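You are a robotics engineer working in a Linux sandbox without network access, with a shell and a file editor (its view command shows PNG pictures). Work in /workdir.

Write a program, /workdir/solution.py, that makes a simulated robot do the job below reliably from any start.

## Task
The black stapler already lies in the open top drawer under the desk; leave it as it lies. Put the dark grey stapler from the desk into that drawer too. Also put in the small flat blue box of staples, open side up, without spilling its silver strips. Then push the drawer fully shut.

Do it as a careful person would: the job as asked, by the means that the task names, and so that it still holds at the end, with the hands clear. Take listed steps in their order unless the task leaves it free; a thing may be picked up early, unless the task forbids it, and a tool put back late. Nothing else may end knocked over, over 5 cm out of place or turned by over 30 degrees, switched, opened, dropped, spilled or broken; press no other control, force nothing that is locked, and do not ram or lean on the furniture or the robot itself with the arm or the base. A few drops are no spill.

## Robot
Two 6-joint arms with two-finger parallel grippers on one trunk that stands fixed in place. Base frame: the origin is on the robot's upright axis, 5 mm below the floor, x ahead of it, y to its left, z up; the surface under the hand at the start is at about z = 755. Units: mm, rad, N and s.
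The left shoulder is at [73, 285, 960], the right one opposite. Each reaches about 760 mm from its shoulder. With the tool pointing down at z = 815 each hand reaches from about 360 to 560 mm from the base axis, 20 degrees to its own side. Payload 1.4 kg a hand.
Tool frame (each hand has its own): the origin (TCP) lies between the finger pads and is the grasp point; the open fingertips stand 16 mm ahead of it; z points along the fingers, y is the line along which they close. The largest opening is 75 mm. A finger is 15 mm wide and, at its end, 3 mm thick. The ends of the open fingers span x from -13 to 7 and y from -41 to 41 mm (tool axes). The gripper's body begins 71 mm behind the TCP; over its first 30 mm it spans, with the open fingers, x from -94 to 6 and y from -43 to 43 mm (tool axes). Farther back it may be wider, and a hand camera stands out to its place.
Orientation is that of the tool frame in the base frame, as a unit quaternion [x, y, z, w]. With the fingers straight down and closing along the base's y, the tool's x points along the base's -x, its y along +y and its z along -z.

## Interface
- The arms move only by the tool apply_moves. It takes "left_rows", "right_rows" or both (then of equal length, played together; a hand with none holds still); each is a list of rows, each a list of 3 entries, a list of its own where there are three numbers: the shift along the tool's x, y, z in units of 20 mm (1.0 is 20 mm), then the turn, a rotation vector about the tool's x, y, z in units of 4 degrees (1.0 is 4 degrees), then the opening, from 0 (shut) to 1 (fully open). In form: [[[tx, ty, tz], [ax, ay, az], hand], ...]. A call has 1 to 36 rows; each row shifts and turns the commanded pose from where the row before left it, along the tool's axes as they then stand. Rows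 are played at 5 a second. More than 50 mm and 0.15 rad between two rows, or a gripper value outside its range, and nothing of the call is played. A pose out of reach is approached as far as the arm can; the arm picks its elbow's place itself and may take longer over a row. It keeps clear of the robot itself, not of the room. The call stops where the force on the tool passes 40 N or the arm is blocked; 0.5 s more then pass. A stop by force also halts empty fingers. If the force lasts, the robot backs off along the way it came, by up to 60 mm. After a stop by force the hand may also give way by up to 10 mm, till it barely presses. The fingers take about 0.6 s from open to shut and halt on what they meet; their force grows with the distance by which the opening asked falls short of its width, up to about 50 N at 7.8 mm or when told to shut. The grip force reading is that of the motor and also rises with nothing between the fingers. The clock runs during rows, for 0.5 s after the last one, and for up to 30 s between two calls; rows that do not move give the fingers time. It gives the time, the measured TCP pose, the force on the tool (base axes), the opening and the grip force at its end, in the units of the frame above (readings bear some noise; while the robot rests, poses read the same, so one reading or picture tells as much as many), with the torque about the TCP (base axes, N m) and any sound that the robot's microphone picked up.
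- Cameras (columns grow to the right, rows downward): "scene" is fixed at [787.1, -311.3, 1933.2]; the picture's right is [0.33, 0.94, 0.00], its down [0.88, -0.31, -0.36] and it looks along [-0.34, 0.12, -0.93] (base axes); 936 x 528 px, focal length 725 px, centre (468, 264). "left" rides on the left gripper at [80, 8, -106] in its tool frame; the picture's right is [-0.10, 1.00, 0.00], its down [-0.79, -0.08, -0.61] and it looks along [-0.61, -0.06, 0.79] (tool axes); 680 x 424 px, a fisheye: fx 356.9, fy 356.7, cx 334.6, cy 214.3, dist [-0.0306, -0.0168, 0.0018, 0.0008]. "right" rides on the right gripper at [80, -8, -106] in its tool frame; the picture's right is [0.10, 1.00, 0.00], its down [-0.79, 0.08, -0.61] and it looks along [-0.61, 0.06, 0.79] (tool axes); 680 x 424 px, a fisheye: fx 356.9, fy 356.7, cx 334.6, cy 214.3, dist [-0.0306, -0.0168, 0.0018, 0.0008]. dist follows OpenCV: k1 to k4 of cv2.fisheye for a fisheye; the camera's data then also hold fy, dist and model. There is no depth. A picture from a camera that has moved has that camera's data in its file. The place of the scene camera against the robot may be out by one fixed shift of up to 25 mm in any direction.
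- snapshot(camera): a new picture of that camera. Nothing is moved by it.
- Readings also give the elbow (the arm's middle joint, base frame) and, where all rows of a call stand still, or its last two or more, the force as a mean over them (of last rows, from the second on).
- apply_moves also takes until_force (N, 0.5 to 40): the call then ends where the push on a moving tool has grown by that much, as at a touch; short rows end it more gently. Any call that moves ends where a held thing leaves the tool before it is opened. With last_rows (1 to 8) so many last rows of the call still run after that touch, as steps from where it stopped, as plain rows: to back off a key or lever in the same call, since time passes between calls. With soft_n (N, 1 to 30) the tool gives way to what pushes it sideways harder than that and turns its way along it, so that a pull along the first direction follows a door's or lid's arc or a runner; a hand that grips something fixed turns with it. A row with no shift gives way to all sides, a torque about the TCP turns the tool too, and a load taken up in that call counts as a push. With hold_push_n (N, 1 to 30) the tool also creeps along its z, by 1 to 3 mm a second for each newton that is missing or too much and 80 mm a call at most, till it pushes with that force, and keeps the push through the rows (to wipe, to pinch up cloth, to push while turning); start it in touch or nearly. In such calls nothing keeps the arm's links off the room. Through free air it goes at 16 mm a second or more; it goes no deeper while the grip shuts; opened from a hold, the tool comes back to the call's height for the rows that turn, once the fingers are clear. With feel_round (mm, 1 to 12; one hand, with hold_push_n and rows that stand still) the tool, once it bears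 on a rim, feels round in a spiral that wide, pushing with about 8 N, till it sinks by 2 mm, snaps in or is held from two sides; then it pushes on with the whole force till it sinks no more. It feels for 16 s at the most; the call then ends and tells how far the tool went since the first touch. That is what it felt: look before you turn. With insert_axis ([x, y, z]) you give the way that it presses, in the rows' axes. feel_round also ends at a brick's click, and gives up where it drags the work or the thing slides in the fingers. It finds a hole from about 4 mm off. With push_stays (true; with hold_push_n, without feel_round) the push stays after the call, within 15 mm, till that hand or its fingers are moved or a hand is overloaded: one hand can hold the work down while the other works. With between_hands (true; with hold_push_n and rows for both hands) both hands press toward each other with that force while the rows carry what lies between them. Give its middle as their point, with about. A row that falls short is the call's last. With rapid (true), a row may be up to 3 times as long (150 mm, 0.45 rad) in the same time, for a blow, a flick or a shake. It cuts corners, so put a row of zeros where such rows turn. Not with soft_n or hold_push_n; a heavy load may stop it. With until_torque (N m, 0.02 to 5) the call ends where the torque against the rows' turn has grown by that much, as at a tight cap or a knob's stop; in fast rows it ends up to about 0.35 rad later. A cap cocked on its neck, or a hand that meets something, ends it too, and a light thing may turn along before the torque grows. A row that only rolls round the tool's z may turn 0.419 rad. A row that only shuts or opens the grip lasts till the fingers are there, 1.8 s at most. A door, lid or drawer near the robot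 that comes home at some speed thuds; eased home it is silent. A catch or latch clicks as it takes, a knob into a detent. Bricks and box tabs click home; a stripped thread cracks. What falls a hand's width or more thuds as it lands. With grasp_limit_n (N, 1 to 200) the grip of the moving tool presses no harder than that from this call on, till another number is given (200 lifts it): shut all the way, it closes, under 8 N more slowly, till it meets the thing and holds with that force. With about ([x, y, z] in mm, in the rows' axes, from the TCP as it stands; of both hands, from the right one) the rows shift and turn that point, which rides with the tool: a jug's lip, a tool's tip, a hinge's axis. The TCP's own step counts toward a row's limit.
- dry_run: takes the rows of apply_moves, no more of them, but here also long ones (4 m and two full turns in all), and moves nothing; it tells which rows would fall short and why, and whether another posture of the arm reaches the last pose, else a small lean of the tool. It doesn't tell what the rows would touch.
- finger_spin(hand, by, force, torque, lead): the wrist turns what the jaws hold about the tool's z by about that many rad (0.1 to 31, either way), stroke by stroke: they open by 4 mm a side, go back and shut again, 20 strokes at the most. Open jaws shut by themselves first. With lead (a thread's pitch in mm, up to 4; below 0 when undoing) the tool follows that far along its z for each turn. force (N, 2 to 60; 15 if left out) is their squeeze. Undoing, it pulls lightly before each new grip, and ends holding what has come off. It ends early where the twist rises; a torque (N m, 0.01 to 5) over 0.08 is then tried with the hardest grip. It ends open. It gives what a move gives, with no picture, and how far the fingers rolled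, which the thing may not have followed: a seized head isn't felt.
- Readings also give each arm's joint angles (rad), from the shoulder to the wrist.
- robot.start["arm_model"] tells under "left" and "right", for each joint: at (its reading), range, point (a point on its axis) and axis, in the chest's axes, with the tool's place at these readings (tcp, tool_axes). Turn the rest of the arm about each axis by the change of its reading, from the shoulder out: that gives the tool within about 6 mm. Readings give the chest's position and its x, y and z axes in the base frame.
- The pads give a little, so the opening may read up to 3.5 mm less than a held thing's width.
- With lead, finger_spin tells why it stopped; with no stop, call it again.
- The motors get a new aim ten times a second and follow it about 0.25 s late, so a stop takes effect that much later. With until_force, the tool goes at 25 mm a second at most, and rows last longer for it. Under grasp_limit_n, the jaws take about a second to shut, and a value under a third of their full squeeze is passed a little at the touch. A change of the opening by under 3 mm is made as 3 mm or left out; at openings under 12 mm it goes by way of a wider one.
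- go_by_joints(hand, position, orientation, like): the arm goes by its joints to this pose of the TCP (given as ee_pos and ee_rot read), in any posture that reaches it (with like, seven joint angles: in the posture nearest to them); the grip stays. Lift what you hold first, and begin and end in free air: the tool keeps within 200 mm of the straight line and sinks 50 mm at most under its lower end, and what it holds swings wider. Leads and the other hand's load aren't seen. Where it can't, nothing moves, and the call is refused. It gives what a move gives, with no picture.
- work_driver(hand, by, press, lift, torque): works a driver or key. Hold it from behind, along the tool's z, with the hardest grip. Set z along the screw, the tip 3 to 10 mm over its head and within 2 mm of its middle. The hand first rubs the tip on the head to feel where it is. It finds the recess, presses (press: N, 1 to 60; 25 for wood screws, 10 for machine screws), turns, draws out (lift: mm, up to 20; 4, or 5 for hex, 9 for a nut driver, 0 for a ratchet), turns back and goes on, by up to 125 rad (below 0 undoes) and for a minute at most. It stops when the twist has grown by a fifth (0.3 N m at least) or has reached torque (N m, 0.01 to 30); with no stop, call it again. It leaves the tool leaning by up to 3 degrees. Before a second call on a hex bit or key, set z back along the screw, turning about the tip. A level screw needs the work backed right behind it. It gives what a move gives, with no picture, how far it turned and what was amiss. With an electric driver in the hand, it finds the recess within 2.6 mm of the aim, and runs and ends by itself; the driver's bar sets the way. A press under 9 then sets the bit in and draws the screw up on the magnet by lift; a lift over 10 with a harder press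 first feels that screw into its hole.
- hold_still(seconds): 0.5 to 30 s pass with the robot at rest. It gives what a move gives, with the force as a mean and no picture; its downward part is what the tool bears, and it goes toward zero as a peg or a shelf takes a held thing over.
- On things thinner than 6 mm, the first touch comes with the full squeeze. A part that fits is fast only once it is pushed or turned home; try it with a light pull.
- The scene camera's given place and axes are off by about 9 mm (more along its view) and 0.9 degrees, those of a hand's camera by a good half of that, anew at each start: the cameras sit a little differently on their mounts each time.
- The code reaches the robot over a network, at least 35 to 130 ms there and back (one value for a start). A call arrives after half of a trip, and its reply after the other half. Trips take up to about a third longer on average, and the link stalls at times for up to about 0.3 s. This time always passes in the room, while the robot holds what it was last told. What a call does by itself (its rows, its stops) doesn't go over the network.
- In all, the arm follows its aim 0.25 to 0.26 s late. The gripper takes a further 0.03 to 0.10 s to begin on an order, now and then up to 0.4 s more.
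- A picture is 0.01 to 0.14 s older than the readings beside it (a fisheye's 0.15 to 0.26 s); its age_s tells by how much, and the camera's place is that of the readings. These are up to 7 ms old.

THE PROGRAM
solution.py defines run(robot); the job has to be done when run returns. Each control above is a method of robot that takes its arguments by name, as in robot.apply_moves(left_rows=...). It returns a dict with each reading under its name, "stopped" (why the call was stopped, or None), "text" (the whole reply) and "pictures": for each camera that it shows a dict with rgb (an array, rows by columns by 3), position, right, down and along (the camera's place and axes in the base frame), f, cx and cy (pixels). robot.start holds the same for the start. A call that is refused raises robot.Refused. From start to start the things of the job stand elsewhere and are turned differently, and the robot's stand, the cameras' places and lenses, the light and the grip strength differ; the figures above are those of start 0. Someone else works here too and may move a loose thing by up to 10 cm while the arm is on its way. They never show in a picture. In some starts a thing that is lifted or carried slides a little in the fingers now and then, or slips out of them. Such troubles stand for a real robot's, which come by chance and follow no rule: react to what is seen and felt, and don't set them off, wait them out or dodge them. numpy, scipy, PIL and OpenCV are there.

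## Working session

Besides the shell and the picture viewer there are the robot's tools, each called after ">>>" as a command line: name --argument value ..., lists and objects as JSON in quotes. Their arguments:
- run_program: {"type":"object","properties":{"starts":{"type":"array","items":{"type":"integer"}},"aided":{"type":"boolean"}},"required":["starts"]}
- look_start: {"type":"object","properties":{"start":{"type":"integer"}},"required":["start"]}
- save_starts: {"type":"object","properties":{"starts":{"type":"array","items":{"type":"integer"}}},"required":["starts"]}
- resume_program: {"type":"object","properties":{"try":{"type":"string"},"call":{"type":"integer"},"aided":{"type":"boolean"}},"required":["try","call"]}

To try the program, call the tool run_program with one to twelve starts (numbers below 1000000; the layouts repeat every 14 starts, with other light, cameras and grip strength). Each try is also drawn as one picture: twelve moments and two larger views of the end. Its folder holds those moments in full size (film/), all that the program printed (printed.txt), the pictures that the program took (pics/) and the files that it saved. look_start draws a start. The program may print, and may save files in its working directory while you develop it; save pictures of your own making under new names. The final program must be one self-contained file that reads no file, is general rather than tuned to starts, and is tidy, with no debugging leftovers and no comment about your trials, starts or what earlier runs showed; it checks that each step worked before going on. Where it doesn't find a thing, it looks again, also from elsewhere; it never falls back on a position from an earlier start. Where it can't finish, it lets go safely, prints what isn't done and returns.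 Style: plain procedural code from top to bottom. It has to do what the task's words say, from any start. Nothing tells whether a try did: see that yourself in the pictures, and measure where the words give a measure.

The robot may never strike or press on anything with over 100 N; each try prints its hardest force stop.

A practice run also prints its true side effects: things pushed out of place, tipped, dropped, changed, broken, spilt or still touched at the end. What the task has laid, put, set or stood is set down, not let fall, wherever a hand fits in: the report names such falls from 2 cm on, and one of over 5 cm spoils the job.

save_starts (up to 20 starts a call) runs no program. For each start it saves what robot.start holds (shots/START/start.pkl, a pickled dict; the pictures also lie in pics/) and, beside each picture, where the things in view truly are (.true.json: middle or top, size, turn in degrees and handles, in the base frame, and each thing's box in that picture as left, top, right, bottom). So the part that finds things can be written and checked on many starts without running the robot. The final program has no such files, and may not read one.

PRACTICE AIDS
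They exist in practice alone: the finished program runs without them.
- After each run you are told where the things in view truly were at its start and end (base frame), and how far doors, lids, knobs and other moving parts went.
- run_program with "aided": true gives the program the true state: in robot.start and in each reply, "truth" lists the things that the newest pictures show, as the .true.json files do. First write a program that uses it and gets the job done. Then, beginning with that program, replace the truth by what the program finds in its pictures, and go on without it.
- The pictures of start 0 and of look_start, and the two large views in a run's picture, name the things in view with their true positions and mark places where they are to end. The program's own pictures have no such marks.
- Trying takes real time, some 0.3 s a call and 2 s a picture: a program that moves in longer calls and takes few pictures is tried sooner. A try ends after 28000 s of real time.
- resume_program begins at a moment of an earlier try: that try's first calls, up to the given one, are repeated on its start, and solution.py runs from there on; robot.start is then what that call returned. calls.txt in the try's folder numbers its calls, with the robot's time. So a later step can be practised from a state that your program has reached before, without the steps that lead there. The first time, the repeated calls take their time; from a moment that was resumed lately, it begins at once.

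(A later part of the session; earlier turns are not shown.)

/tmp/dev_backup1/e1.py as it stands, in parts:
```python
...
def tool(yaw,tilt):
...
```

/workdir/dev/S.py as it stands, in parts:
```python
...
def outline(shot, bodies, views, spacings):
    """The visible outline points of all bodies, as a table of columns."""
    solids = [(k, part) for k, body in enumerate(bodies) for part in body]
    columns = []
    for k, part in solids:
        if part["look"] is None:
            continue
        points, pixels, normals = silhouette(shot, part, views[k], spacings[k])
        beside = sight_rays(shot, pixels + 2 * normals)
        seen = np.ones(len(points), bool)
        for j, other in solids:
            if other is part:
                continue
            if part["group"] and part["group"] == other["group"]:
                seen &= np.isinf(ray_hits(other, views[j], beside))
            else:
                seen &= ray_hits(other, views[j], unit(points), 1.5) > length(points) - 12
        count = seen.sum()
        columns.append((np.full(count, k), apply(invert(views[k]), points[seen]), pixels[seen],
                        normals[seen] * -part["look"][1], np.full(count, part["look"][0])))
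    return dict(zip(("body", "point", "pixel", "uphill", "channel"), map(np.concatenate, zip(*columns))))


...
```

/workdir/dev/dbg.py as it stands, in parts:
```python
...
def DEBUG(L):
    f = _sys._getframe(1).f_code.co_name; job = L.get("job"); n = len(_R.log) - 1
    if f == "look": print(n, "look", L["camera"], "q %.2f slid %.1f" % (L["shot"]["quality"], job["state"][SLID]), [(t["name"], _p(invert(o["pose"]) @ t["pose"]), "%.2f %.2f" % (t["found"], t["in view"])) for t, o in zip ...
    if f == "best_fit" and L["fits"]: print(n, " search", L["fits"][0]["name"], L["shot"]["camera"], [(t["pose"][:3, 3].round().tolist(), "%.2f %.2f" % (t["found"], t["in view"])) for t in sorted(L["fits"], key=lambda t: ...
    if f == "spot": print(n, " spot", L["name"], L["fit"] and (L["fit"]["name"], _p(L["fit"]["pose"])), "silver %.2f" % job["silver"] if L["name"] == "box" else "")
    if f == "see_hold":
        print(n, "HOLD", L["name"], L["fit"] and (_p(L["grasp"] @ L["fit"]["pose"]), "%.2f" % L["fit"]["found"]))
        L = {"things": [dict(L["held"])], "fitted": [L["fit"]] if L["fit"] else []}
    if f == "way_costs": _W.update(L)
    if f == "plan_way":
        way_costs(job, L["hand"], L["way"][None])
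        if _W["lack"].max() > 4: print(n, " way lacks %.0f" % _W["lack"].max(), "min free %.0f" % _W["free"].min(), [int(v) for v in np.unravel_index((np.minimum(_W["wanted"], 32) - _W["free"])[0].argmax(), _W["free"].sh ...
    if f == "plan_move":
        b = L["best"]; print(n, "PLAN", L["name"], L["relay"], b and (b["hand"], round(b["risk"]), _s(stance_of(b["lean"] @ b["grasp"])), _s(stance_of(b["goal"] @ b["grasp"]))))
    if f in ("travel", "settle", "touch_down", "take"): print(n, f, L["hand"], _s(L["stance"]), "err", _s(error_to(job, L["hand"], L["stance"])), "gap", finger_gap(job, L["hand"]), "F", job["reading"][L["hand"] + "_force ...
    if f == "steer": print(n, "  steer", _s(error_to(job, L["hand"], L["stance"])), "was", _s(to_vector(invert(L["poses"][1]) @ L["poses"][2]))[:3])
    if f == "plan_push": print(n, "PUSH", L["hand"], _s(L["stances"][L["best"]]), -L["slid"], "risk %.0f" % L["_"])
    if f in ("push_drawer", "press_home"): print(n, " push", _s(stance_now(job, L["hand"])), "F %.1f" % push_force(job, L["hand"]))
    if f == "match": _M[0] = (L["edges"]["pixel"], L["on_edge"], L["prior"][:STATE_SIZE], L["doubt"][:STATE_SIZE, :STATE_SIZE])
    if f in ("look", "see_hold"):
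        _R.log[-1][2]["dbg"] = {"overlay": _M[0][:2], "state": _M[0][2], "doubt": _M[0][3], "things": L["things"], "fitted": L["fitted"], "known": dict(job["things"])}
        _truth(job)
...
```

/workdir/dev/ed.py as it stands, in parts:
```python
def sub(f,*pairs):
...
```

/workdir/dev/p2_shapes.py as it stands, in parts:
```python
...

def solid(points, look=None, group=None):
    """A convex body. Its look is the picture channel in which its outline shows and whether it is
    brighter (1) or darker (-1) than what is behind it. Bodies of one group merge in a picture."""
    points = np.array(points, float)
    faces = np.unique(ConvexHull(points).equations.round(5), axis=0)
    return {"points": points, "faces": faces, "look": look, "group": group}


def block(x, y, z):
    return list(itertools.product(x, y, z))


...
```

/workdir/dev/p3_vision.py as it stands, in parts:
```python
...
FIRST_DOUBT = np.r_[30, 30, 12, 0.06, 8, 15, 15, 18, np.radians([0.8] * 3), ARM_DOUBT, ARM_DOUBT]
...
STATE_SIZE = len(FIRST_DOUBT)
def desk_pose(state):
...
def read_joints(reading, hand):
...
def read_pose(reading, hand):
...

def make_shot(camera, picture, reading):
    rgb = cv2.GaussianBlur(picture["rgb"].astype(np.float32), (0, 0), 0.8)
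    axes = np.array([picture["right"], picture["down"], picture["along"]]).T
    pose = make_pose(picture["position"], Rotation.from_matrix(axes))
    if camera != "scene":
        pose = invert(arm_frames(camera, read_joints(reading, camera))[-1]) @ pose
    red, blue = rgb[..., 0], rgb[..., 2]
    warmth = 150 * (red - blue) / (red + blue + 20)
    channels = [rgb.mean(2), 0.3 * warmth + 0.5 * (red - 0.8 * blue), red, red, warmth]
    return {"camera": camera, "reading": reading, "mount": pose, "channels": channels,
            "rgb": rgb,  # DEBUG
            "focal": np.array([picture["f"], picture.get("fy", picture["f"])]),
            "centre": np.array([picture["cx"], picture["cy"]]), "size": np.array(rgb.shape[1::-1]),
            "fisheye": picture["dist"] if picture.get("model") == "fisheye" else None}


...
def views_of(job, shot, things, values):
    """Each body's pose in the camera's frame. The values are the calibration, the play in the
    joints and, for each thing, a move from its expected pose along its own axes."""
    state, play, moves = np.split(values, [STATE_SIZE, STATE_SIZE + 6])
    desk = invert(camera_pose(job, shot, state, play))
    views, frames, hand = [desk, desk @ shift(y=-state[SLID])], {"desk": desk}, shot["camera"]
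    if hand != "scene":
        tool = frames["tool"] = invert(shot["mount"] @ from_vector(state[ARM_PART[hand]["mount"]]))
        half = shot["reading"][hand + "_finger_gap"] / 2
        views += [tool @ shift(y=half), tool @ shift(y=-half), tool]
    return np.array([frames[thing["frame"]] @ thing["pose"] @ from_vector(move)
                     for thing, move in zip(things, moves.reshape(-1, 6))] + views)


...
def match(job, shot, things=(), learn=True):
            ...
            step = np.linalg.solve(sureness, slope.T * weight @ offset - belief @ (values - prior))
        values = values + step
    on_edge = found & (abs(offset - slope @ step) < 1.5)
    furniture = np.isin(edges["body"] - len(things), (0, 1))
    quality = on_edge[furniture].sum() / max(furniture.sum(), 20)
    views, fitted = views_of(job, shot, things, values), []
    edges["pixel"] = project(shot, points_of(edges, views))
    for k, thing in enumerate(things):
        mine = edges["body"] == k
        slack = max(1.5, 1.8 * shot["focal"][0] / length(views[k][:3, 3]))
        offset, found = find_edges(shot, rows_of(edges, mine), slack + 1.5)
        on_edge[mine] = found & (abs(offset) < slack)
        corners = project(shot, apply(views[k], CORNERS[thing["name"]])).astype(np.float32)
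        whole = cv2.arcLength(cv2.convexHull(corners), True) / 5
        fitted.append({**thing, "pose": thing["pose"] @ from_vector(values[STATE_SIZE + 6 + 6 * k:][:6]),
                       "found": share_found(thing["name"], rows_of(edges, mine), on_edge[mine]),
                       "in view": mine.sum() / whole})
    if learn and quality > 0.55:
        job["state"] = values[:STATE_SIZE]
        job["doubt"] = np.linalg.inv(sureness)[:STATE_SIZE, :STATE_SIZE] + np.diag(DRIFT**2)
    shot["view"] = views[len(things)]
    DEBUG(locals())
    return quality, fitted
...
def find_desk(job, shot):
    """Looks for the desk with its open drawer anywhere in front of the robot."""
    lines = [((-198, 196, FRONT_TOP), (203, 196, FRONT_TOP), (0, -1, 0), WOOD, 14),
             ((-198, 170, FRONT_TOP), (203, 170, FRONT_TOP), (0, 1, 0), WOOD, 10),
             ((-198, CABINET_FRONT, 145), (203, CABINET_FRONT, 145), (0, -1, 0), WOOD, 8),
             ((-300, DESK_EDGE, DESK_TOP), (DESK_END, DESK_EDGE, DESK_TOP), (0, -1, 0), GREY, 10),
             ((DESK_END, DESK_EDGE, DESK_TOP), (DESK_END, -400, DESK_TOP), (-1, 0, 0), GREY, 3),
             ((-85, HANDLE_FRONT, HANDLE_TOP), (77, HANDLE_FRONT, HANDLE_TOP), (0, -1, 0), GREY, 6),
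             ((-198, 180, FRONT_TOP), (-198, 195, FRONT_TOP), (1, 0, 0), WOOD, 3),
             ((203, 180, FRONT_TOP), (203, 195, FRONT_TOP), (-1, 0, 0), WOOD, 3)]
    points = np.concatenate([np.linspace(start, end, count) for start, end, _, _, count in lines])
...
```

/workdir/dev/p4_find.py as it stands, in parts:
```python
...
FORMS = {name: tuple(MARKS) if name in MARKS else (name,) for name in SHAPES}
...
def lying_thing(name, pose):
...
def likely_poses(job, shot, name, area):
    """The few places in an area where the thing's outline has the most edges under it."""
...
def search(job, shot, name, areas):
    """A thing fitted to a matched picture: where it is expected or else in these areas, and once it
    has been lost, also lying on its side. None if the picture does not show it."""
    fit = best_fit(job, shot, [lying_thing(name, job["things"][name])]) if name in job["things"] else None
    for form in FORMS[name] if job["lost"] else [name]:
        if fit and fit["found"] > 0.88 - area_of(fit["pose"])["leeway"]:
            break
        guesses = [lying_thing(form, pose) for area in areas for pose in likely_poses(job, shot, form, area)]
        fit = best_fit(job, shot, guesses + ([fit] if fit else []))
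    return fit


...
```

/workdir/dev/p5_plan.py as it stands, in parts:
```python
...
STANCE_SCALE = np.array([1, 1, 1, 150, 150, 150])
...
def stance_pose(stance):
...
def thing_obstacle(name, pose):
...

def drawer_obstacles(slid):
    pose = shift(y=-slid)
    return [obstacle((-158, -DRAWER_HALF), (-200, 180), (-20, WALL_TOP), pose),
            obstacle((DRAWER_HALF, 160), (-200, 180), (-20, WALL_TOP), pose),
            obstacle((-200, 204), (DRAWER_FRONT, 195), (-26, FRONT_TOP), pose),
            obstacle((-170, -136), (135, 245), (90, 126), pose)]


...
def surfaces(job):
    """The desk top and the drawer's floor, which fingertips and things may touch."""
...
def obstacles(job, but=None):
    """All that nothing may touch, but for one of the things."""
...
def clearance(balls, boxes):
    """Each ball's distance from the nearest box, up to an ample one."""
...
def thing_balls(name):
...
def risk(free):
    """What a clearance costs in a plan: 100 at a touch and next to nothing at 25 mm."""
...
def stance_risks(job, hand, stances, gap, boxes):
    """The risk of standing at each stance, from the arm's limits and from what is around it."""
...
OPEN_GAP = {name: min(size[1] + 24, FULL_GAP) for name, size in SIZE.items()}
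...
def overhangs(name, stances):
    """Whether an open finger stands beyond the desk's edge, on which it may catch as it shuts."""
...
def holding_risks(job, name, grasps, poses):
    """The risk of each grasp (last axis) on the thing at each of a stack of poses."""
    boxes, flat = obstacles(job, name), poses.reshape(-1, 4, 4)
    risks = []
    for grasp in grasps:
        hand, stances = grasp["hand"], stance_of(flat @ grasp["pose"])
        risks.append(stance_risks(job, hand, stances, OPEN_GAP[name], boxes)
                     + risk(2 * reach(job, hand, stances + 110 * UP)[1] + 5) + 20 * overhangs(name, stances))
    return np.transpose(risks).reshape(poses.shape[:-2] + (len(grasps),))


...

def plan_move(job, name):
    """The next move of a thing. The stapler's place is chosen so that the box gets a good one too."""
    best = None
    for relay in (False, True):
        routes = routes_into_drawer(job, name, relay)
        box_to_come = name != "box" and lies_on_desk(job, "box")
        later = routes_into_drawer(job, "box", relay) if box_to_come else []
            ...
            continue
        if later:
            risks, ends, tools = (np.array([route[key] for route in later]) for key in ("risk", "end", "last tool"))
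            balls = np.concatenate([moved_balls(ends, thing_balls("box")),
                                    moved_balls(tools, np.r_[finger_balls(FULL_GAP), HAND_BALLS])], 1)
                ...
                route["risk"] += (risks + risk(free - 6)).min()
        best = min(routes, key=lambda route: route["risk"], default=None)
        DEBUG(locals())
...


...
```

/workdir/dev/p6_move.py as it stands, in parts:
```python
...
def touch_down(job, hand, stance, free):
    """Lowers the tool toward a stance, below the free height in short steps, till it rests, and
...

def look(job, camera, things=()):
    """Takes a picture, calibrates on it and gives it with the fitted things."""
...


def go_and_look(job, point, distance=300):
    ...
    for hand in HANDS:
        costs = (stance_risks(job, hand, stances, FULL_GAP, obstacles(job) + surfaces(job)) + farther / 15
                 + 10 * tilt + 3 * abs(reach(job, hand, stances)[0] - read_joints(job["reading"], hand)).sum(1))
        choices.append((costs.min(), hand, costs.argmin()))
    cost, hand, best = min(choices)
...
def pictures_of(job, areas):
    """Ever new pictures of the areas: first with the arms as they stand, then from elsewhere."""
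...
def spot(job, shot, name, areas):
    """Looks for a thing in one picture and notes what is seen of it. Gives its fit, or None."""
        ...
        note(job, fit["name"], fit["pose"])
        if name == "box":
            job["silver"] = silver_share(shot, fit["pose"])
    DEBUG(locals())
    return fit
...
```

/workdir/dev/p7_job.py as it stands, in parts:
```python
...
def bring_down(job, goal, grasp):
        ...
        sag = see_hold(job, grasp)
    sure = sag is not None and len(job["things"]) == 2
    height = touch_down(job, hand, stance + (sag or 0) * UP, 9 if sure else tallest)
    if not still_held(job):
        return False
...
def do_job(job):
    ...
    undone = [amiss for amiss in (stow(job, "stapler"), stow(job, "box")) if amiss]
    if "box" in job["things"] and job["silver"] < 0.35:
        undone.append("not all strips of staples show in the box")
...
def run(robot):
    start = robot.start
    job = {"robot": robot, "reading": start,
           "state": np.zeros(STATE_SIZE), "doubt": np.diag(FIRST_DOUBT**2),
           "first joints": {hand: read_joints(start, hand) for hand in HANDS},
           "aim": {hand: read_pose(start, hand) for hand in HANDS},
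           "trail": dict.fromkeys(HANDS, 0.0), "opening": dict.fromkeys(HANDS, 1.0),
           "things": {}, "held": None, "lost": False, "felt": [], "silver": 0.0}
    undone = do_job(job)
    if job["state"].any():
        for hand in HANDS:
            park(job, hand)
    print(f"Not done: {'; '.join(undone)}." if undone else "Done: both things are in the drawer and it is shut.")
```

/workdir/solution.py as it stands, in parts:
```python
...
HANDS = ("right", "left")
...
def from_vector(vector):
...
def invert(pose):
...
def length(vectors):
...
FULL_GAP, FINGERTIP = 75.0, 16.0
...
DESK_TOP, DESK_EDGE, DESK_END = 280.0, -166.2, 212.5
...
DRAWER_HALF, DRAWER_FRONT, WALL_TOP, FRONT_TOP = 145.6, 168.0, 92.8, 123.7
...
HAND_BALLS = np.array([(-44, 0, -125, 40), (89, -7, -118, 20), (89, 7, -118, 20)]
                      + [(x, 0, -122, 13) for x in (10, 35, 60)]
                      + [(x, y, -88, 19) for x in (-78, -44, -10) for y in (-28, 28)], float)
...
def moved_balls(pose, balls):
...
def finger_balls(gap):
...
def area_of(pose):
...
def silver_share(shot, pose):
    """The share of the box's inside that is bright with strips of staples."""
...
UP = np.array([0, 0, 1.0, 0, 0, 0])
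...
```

View /workdir/dev/v.png

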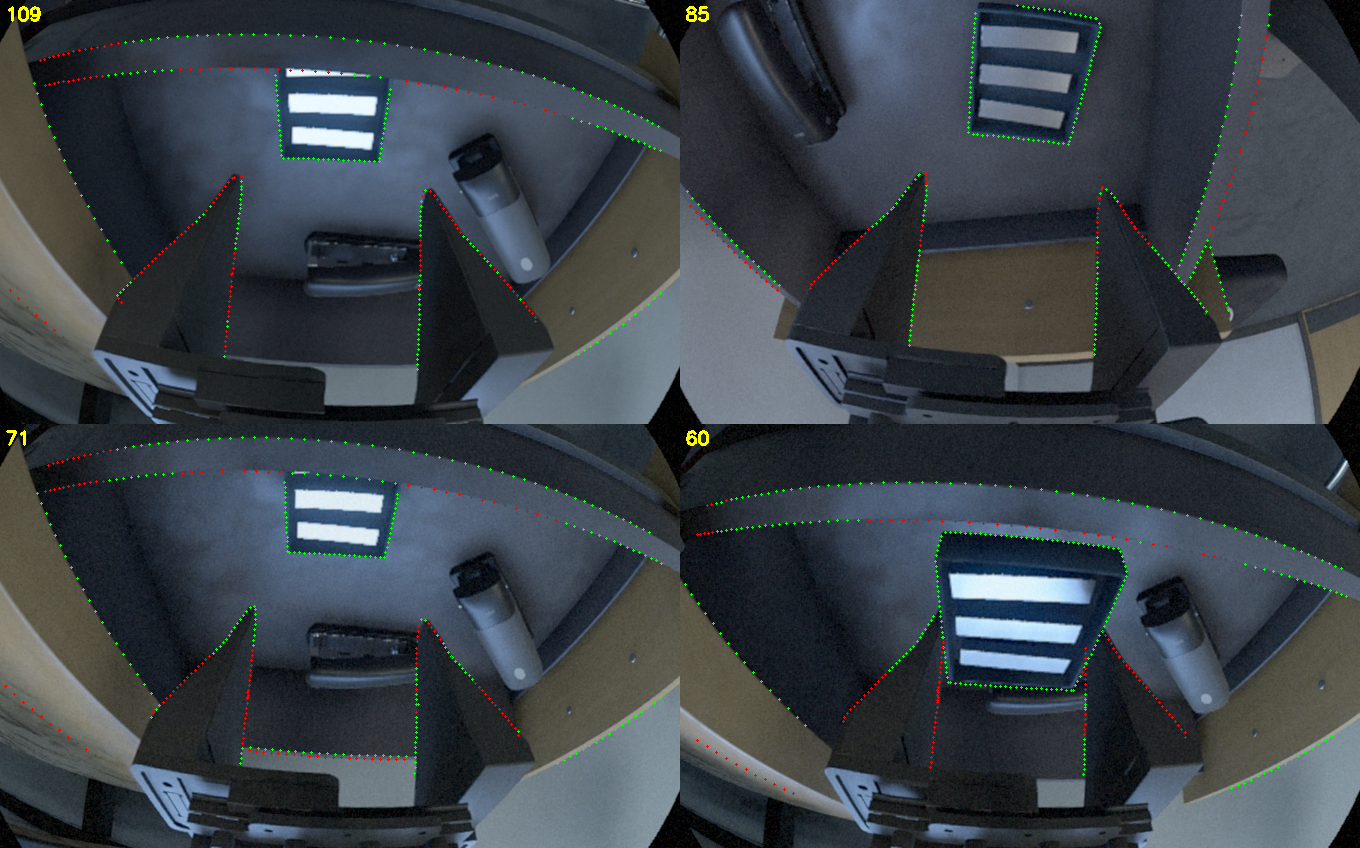

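```bash
cd /workdir/dev; export OMP_NUM_THREADS=1; python3 - <<'EOF'
from ed import sub
sub('p6_move.py','''        if name == "box":
            job["silver"] = silver_share(shot, fit["pose"])
''','')
open('p6_move.py','a').write('''

def strips_are_in_box(job):
    """Looks at the box till a picture shows it full of its strips. False if none does."""
    for shot in pictures_of(job, [area_of(job["things"]["box"])]):
        fit = spot(job, shot, "box", [])
        if fit and silver_share(shot, fit["pose"]) > 0.38:
            return True
    return False
''')
sub('p7_job.py','job["silver"] < 0.35','not strips_are_in_box(job)',', "silver": 0.0}','}',
'''    sure = sag is not None and len(job["things"]) == 2
    height = touch_down(job, hand, stance + (sag or 0) * UP, 9 if sure else tallest)
''','''    others_known = len(job["things"]) == 2
    height = touch_down(job, hand, stance + (sag or 0) * UP, 9 if others_known and sag is not None else tallest)
''')
sub('dbg.py','''"silver %.2f" % job["silver"] if L["name"] == "box" else ""''','''"silver %.2f" % silver_share(L["shot"], L["fit"]["pose"]) if L["name"] == "box" and L["fit"] else ""''')
EOF
python3 build.py final; cat > lint.py <<'EOF'
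import ast,collections
s=open('/workdir/solution.py').read();t=ast.parse(s)
loads=collections.Counter(n.id for n in ast.walk(t) if isinstance(n,ast.Name) and isinstance(n.ctx,ast.Load))
top=[n.name for n in t.body if isinstance(n,ast.FunctionDef)]+[m.id for n in t.body if isinstance(n,ast.Assign) for x in n.targets for m in ast.walk(x) if isinstance(m,ast.Name)]
print('unused',[n for n in top if not loads[n]],'dups',[n for n,c in collections.Counter(top).items() if c>1])
for f in t.body:
    if isinstance(f,ast.FunctionDef):
        L={n.id for n in ast.walk(f) if isinstance(n,ast.Name) and isinstance(n.ctx,ast.Load)}
        St={n.id for n in ast.walk(f) if isinstance(n,ast.Name) and isinstance(n.ctx,ast.Store)}|{a.arg for a in f.args.args}
        if St-L-{'_'}:print(f.name,'unused',St-L-{'_'})
        if St&set(top):print(f.name,'shadows',St&set(top))
ls=s.splitlines();print(len(ls),'lines; >110:',[(i+1,len(l)) for i,l in enumerate(ls) if len(l)>110],'>100:',sum(len(l)>100 for l in ls))
EOF
python3 lint.py
```

```text
unused ['run'] dups ['SHAPES']
solve_joints shadows {'along'}
solid shadows {'look'}
true_frames shadows {'play'}
camera_pose shadows {'play'}
robot_hits shadows {'along'}
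views_of shadows {'play'}
find_edges shadows {'reach'}
match shadows {'reach'}
routes_into_drawer shadows {'spot'}
1536 lines; >110: [(694, 112), (712, 113), (1008, 112), (1011, 112), (1037, 116), (1184, 115), (1190, 112), (1361, 112), (1420, 119), (1536, 113)] >100: 62
```

```bash
cd /workdir/dev; export OMP_NUM_THREADS=1; sed -i -E 's/\balong\(/stances_along(/g; s/\bplay\(/send_aims(/g; s/\breach\(/joints_at(/g; s/\bspot\(/look_for(/g' p[5-7]_*.py; sed -i 's/f == "spot"/f == "look_for"/' dbg.py; sed -i -E 's/\["look"\]/["contrast"]/g' p[2-4]_*.py; python3 - <<'EOF'
from ed import sub
sub('p2_shapes.py',('def solid(','def block('),'''def solid(points, contrast=None, group=None):
    """A convex body. Its contrast is the picture channel in which its outline shows and whether it is
    brighter (1) or darker (-1) than what is behind it. Bodies of one group merge in a picture."""
    points = np.array(points, float)
    faces = np.unique(ConvexHull(points).equations.round(5), axis=0)
    return {"points": points, "faces": faces, "contrast": contrast, "group": group}


''')
EOF
python3 build.py final; python3 lint.py; awk 'length>108 {print FILENAME": "$0}' p[1-7]_*.py
```

```text
unused ['run'] dups ['SHAPES']
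1536 lines; >110: [(694, 112), (712, 113), (900, 117), (977, 113), (1008, 112), (1011, 112), (1037, 116), (1184, 115), (1190, 116), (1361, 112), (1420, 119), (1536, 113)] >100: 63
p3_vision.py:     uphill, channel = (np.repeat([line[k] for line in lines], [line[4] for line in lines], 0) for k in (2, 3))
p4_find.py:         if all(length(pose[:3, 3] - other[:3, 3]) > 30 or pose[:3, 0] @ other[:3, 0] < 0.5 for other in chosen):
p4_find.py:     others = [thing_obstacle(other, place) for other, place in job["things"].items() if other not in FORMS[name]]
p4_find.py:         guesses = [lying_thing(form, pose) for area in areas for pose in likely_poses(job, shot, form, area)]
p5_plan.py:     line, waves = stances_along(np.array(corners), shares, STANCE_SCALE), np.sin(np.pi * np.outer(shares, (1, 2, 3)))
p5_plan.py:                      + risk(2 * joints_at(job, hand, stances + 110 * UP)[1] + 5) + 20 * overhangs(name, stances))
p5_plan.py:     risks = holding_risks(job, name, grasps, job["things"][name] @ leaned @ flips) + 150 * abs(leans)[:, None]
p5_plan.py:     totals = having[useful] + holding_risks(job, name, [grasps[k] for k in useful], ends) + place_risks[:, None]
p5_plan.py:     for way, place in sorted(np.argwhere(totals.min(2) < 300).tolist(), key=lambda at: totals[tuple(at)].min()):
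p5_plan.py:         routes[part] = {"risk": totals[way, place].min(), "end": end, "last tool": end @ grasps[last]["pose"],
p5_plan.py:             risks, ends, tools = (np.array([route[key] for route in later]) for key in ("risk", "end", "last tool"))
p6_move.py:     rest = invert(desk_pose(job["state"])) @ stance_pose(np.array([290, 440 * side, 960, 0.5 * side, 0.1, 0]))
p6_move.py: LOOKOUTS = [(-170, -300, DESK_TOP), (-20, 0, 0), (-200, -420, DESK_TOP), (-50, -70, 0), (-40, -320, DESK_TOP),
p6_move.py:     yaw, tilt, farther = grid(np.radians(np.arange(-180, 180, 15)), np.radians((0, 10, 20, 30)), (0, 60, 120, 180))
p6_move.py:                  + 10 * tilt + 3 * abs(joints_at(job, hand, stances)[0] - read_joints(job["reading"], hand)).sum(1))
p7_job.py:     return pose is None or length(pose[:2, 3] - before[:2, 3]) > 12 or abs(pose[:3, 0] @ before[:3, 1]) > 0.12
p7_job.py:     height = touch_down(job, hand, stance + (sag or 0) * UP, 9 if others_known and sag is not None else tallest)
p7_job.py:     x, yaw, tilt = grid(np.arange(-55, 50, 20), np.radians(np.arange(-150, -25, 10)), np.radians(np.arange(20, 56, 5)))
p7_job.py:     print(f"Not done: {'; '.join(undone)}." if undone else "Done: both things are in the drawer and it is shut.")
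```

```bash
cd /workdir/dev; export OMP_NUM_THREADS=1; python3 - <<'EOF'
from ed import sub
sub('p3_vision.py','''    uphill, channel = (np.repeat([line[k] for line in lines], [line[4] for line in lines], 0) for k in (2, 3))
''','''    _, _, uphill, channel, counts = zip(*lines)
    uphill, channel = np.repeat(uphill, counts, 0), np.repeat(channel, counts)
''','''    lines = [((-198, 196, FRONT_TOP)''','''    # Each line has two ends, the way to its brighter side, a channel and a number of points.
    lines = [((-198, 196, FRONT_TOP)''',
'''def make_shot(camera, picture, reading):
''','''def make_shot(camera, picture, reading):
    """A picture with its channels, its lens and the camera's mount on the room or on the tool."""
''',
'''        mine = edges["body"] == k
        slack''','''        mine, move = edges["body"] == k, values[STATE_SIZE + 6:].reshape(-1, 6)[k]
        slack''','''from_vector(values[STATE_SIZE + 6 + 6 * k:][:6])''','''from_vector(move)''')
sub('p4_find.py','''        if all(length(pose[:3, 3] - other[:3, 3]) > 30 or pose[:3, 0] @ other[:3, 0] < 0.5 for other in chosen):
''','''        if all(length(pose[:3, 3] - other[:3, 3]) > 30 or pose[:3, 0] @ other[:3, 0] < 0.5
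               for other in chosen):
''','''    others = [thing_obstacle(other, place) for other, place in job["things"].items() if other not in FORMS[name]]
''','''    others = [thing_obstacle(other, place) for other, place in job["things"].items()
              if other not in FORMS[name]]
''','''        guesses = [lying_thing(form, pose) for area in areas for pose in likely_poses(job, shot, form, area)]
''','''        poses = [pose for area in areas for pose in likely_poses(job, shot, form, area)]
''','''guesses + ([fit] if fit else [])''','''[lying_thing(form, pose) for pose in poses] + ([fit] if fit else [])''')
sub('p5_plan.py','''    line, waves = stances_along(np.array(corners), shares, STANCE_SCALE), np.sin(np.pi * np.outer(shares, (1, 2, 3)))
''','''    waves = np.sin(np.pi * np.outer(shares, (1, 2, 3)))
    line = stances_along(np.array(corners), shares, STANCE_SCALE)
''',('''        risks.append(stance_risks(job, hand, stances, OPEN_GAP[name], boxes)''','''    return np.transpose(risks)'''),
'''        _, spare_above = joints_at(job, hand, stances + 110 * UP)
        risks.append(stance_risks(job, hand, stances, OPEN_GAP[name], boxes)
                     + risk(2 * spare_above + 5) + 20 * overhangs(name, stances))
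''','''    risks = holding_risks(job, name, grasps, job["things"][name] @ leaned @ flips) + 150 * abs(leans)[:, None]
''','''    risks = holding_risks(job, name, grasps, job["things"][name] @ leaned @ flips)
    risks += 150 * abs(leans)[:, None]
''','''    totals = having[useful] + holding_risks(job, name, [grasps[k] for k in useful], ends) + place_risks[:, None]
''','''    at_end = holding_risks(job, name, [grasps[k] for k in useful], ends)
    totals = having[useful] + at_end + place_risks[:, None]
''','''    for way, place in sorted(np.argwhere(totals.min(2) < 300).tolist(), key=lambda at: totals[tuple(at)].min()):
''','''    least = totals.min(2)
    for way, place in sorted(zip(*np.nonzero(least < 300)), key=lambda at: least[at]):
''','''        routes[part] = {"risk": totals[way, place].min(), "end"''','''        routes[part] = {"risk": least[way, place], "end"''',
('''        if later:
''','''        best = min(routes'''),'''        if later:
            add_box_risks(name, routes, later)
''','''def plan_move(''','''def add_box_risks(name, routes, box_routes):
    """Adds to each route of the stapler the risk of the best route that it leaves for the box."""
    risks, ends, tools = (np.array([route[key] for route in box_routes])
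                          for key in ("risk", "end", "last tool"))
    balls = np.concatenate([moved_balls(ends, thing_balls("box")),
                            moved_balls(tools, np.r_[finger_balls(FULL_GAP), HAND_BALLS])], 1)
    for route in routes:
        free = clearance(balls, [thing_obstacle(name, route["end"])]).min(1)
        route["risk"] += (risks + risk(free - 6)).min()


def plan_move(''','''def drawer_obstacles(slid):
''','''def drawer_obstacles(slid):
    """The drawer's sides, its front and its key, when it has slid in by so much."""
''')
sub('p6_move.py','''    rest = invert(desk_pose(job["state"])) @ stance_pose(np.array([290, 440 * side, 960, 0.5 * side, 0.1, 0]))
''','''    in_base = stance_pose(np.array([290, 440 * side, 960, 0.5 * side, 0.1, 0]))
    rest = invert(desk_pose(job["state"])) @ in_base
''',('LOOKOUTS = ','def look('),'''LOOKOUTS = [(-170, -300, DESK_TOP), (-20, 0, 0), (-200, -420, DESK_TOP), (-50, -70, 0),
            (-40, -320, DESK_TOP), (-50, 80, 0), (-260, -260, DESK_TOP), (70, -280, DESK_TOP)]


''','''np.radians((0, 10, 20, 30)), (0, 60, 120, 180))''','''np.radians((0, 10, 20, 30)),
                              (0, 60, 120, 180))''',('''        costs = (stance_risks(job, hand, stances, FULL_GAP''','''        choices.append((costs.min(), hand'''),
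'''        swing = abs(joints_at(job, hand, stances)[0] - read_joints(job["reading"], hand)).sum(1)
        costs = (stance_risks(job, hand, stances, FULL_GAP, obstacles(job) + surfaces(job))
                 + farther / 15 + 10 * tilt + 3 * swing)
''')
sub('p7_job.py','''    return pose is None or length(pose[:2, 3] - before[:2, 3]) > 12 or abs(pose[:3, 0] @ before[:3, 1]) > 0.12
''','''    return (pose is None or length(pose[:2, 3] - before[:2, 3]) > 12
            or abs(pose[:3, 0] @ before[:3, 1]) > 0.12)
''','''    others_known = len(job["things"]) == 2
    height = touch_down(job, hand, stance + (sag or 0) * UP, 9 if others_known and sag is not None else tallest)
''','''    # Unless the hold and both other things have been seen, the hand feels its way from higher up.
    all_seen = sag is not None and len(job["things"]) == 2
    height = touch_down(job, hand, stance + (sag or 0) * UP, 9 if all_seen else tallest)
''','''np.radians(np.arange(-150, -25, 10)), np.radians(np.arange(20, 56, 5)))''','''np.radians(np.arange(-150, -25, 10)),
                        np.radians(np.arange(20, 56, 5)))''',
'''    print(f"Not done: {'; '.join(undone)}." if undone else "Done: both things are in the drawer and it is shut.")
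''','''    if undone:
        print(f"Not done: {'; '.join(undone)}.")
    else:
        print("Done: both things are in the drawer and it is shut.")
''',('''    start = robot.start
''','''    undone = do_job'''),'''    start = robot.start
    job = {
        "robot": robot,
        "reading": start,
        "first joints": {hand: read_joints(start, hand) for hand in HANDS},
        "state": np.zeros(STATE_SIZE),  # the calibration
        "doubt": np.diag(FIRST_DOUBT**2),  # its covariance
        "aim": {hand: read_pose(start, hand) for hand in HANDS},  # the commanded poses
        "trail": dict.fromkeys(HANDS, 0.0),  # how far the joints trail them by friction
        "opening": dict.fromkeys(HANDS, 1.0),
        "things": {},  # the pose of each thing that is known to lie somewhere
        "held": None,  # the thing in a hand, with its pose in the tool's frame
        "lost": False,  # whether a thing has gone missing, so that it may have tipped over
        "felt": [],  # obstacles that were met in setting a thing down
    }
''')
EOF
python3 build.py final; python3 lint.py; python3 t_route.py 1 4 6 13| cut -c1-230; python3 replay.py v 015_start121 | tail -6; grep -n "DEBUG\|start [0-9]\|trial\|earlier\|truth" ../solution.py; sed -n '160,200p' ../solution.py
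```

```text
unused ['run'] dups ['SHAPES']
1570 lines; >110: [] >100: 43
1 stapler right risk 39 turn -82 len 650 harm 583 lack 1 top 47 t 1.3 | 1 box right risk 9 turn -0 len 371 harm 304 lack 0 top 35 t 1.3 | 
4 stapler right risk 53 turn -153 len 406 harm 136 lack 0 top 35 t 0.6 | 4 stapler left risk 29 turn 75 len 558 harm 1173 lack 0 top 53 t 1.3 | 4 box right risk 6 turn -0 len 371 harm 306 lack 0 top 35 t 1.3 | 
6 stapler right risk 62 turn 10 len 61 harm 21 lack 0 top 35 t 0.6 | 6 stapler left risk 36 turn 75 len 574 harm 1294 lack 0 top 56 t 1.3 | 6 box right risk 12 turn -0 len 367 harm 309 lack 0 top 36 t 1.2 | 
13 stapler right risk 26 turn 51 len 607 harm 1153 lack 1 top 48 t 1.2 | 13 box right risk 7 turn -0 len 442 harm 354 lack 0 top 39 t 1.3 | 
015_121 35 right 0.25 [('stapler', 'tool', 0.71)] [ 1.2 -1.7 -0.6]
015_121 39 right 0.79 [('stapler', 'desk', 0.81)] [ 1.2 -2.4 -1.7]
015_121 41 right 0.75 [] [ 1.2 -2.4 -1.6]
015_121 42 left 0.78 [] [5.  2.7 0.4]
015_121 46 right 0.85 [('box', 'desk', 1.0)] [ 0.5 -2.  -0.3]
015_121 49 right 0.92 [] [ 0.5 -1.4 -0.4]
639:        trial = {**job, "state": np.zeros(STATE_SIZE), "doubt": np.diag(FIRST_DOUBT**2)}
640:        trial["state"][DESK_PLACE] = x, y, USUAL_FLOOR_HEIGHT, yaw
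641:        results.append((match(trial, shot)[0], trial))
644:    quality, trial = max(results, key=lambda result: result[0])
646:        job.update(trial)


GREY, WOOD, RED, EITHER_WAY, WARMTH = range(5)
DESK_TOP, DESK_EDGE, DESK_END = 280.0, -166.2, 212.5
CABINET_TOP, CABINET_FRONT = 149.2, -145.9
DRAWER_HALF, DRAWER_FRONT, WALL_TOP, FRONT_TOP = 145.6, 168.0, 92.8, 123.7
HANDLE_FRONT, HANDLE_TOP, HANDLE_BOTTOM = 228.0, 92.4, 82.0
DRAWER_TRAVEL = 341.0

DESK = [solid(block((-550, DESK_END), (-480, DESK_EDGE), (DESK_TOP - 0.2, DESK_TOP)), (GREY, 1), "top"),
        solid(block((-900, DESK_END), (-800, DESK_EDGE), (DESK_TOP - 0.2, DESK_TOP)), None, "top"),
        solid(block((-900, DESK_END - 3), (-800, DESK_EDGE - 3), (210, DESK_TOP - 4))),
        solid(block((-198.2, 204.5), (-240, CABINET_FRONT), (131.2, CABINET_TOP)), (WOOD, 1), "wood"),
        solid(block((-198, 203), (-162, CABINET_FRONT), (-400, -28)), None, "wood")]
DRAWER = [solid(block((-198.1, 203), (179.7, 195), (-25.2, FRONT_TOP)), (WOOD, 1), "wood"),
          solid(block((-85.1, 76.7), (216.6, 228.6), (HANDLE_BOTTOM, HANDLE_TOP)), (GREY, 1)),
          solid(block((147.5, 159.8), (-200, 179), (WALL_TOP - 0.2, WALL_TOP)), (GREY, 1)),
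          solid(block((-157.9, -DRAWER_HALF), (-200, 179), (WALL_TOP - 0.2, WALL_TOP)), (GREY, 1)),
          solid(block((150, 157), (-200, 176), (-15, WALL_TOP - 4))),
          solid(block((-155, -148), (-200, 176), (-15, WALL_TOP - 4))),
          solid(block((-165, 167), (-200, 176), (-20, -5)))]

FINGER_TIP = [(5, 0, 16), (5, 1.5, 16), (0, 0, 14.8), (-6.3, 0, 11.3), (8, 6.6, -13.7), (6, 0, -13),
              (-23.6, 0, -12.7), (7, 2.3, 11)]
FINGER_ROOT = [(8, 6.6, -13.7), (6, 0, -13), (-23.6, 0, -12.7), (7.7, 23.2, -52.1), (5, 1, -52),
               (-70.4, 4.4, -57)]
FINGERS = {side: [solid(np.array(FINGER_TIP) * [1, side, 1], (GREY, -1), "hand"),
                  solid(np.array(FINGER_ROOT) * [1, side, 1], (GREY, -1), "hand"),
                  solid(np.array(block((-70, 4), (0, 33), (-75, -52))) * [1, side, 1], None, "hand")]
           for side in (1, -1)}
PALM = [solid(block((-94, 8), (-60, 60), (-110, -66)), None, "hand")]

# The things have their origin in the middle of their underside and x along their length.
STAPLER_BASE = [(-68, 17, 1), (-65, 20, 1), (61.5, 20, 1), (68, 8, 1.5), (-69, 17, 16),
                (-64, 20.8, 16), (62, 21, 8), (68.6, 9.7, 9.7)]
STAPLER_LEVER = [(-68, 18, 18), (-69, 17.3, 32.9), (-63, 9.9, 40.2), (61.3, 19.9, 41.1),
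                 (66.7, 8.4, 43), (64.7, 9.6, 56), (58, 18.8, 53), (0, 20, 30), (0, 18.2, 47),
                 (0, 10.9, 54.5), (43, 9, 58)]
STAPLER_FORMS = {"stapler": np.eye(4),
                 "stapler on its left side": shift(0, -29, 21) @ turn("x", -np.pi / 2),
                 "stapler on its right side": shift(0, 29, 21) @ turn("x", np.pi / 2),
```

```bash
cd /workdir/dev; export OMP_NUM_THREADS=1; sed -i 's/\btrial\b/candidate/g' p3_vision.py; python3 - <<'EOF'
from ed import sub
sub('p2_shapes.py','''GREY, WOOD, RED, EITHER_WAY, WARMTH = range(5)
''','''# The channels of a picture. In EITHER_WAY an edge counts whichever side of it is brighter.
GREY, WOOD, RED, EITHER_WAY, WARMTH = range(5)

''','''DESK = [solid''','''# The bare part of the top, the whole top, its apron, and the cabinet over and under the drawer.
DESK = [solid''','''DRAWER = [solid''','''# The front, the handle, the rims of the two sides, the sides themselves and the floor.
DRAWER = [solid''')
EOF
python3 build.py final; python3 lint.py; cp ../solution.py final_018.py
```

```text
unused ['run'] dups ['SHAPES']
1574 lines; >110: [] >100: 43
```

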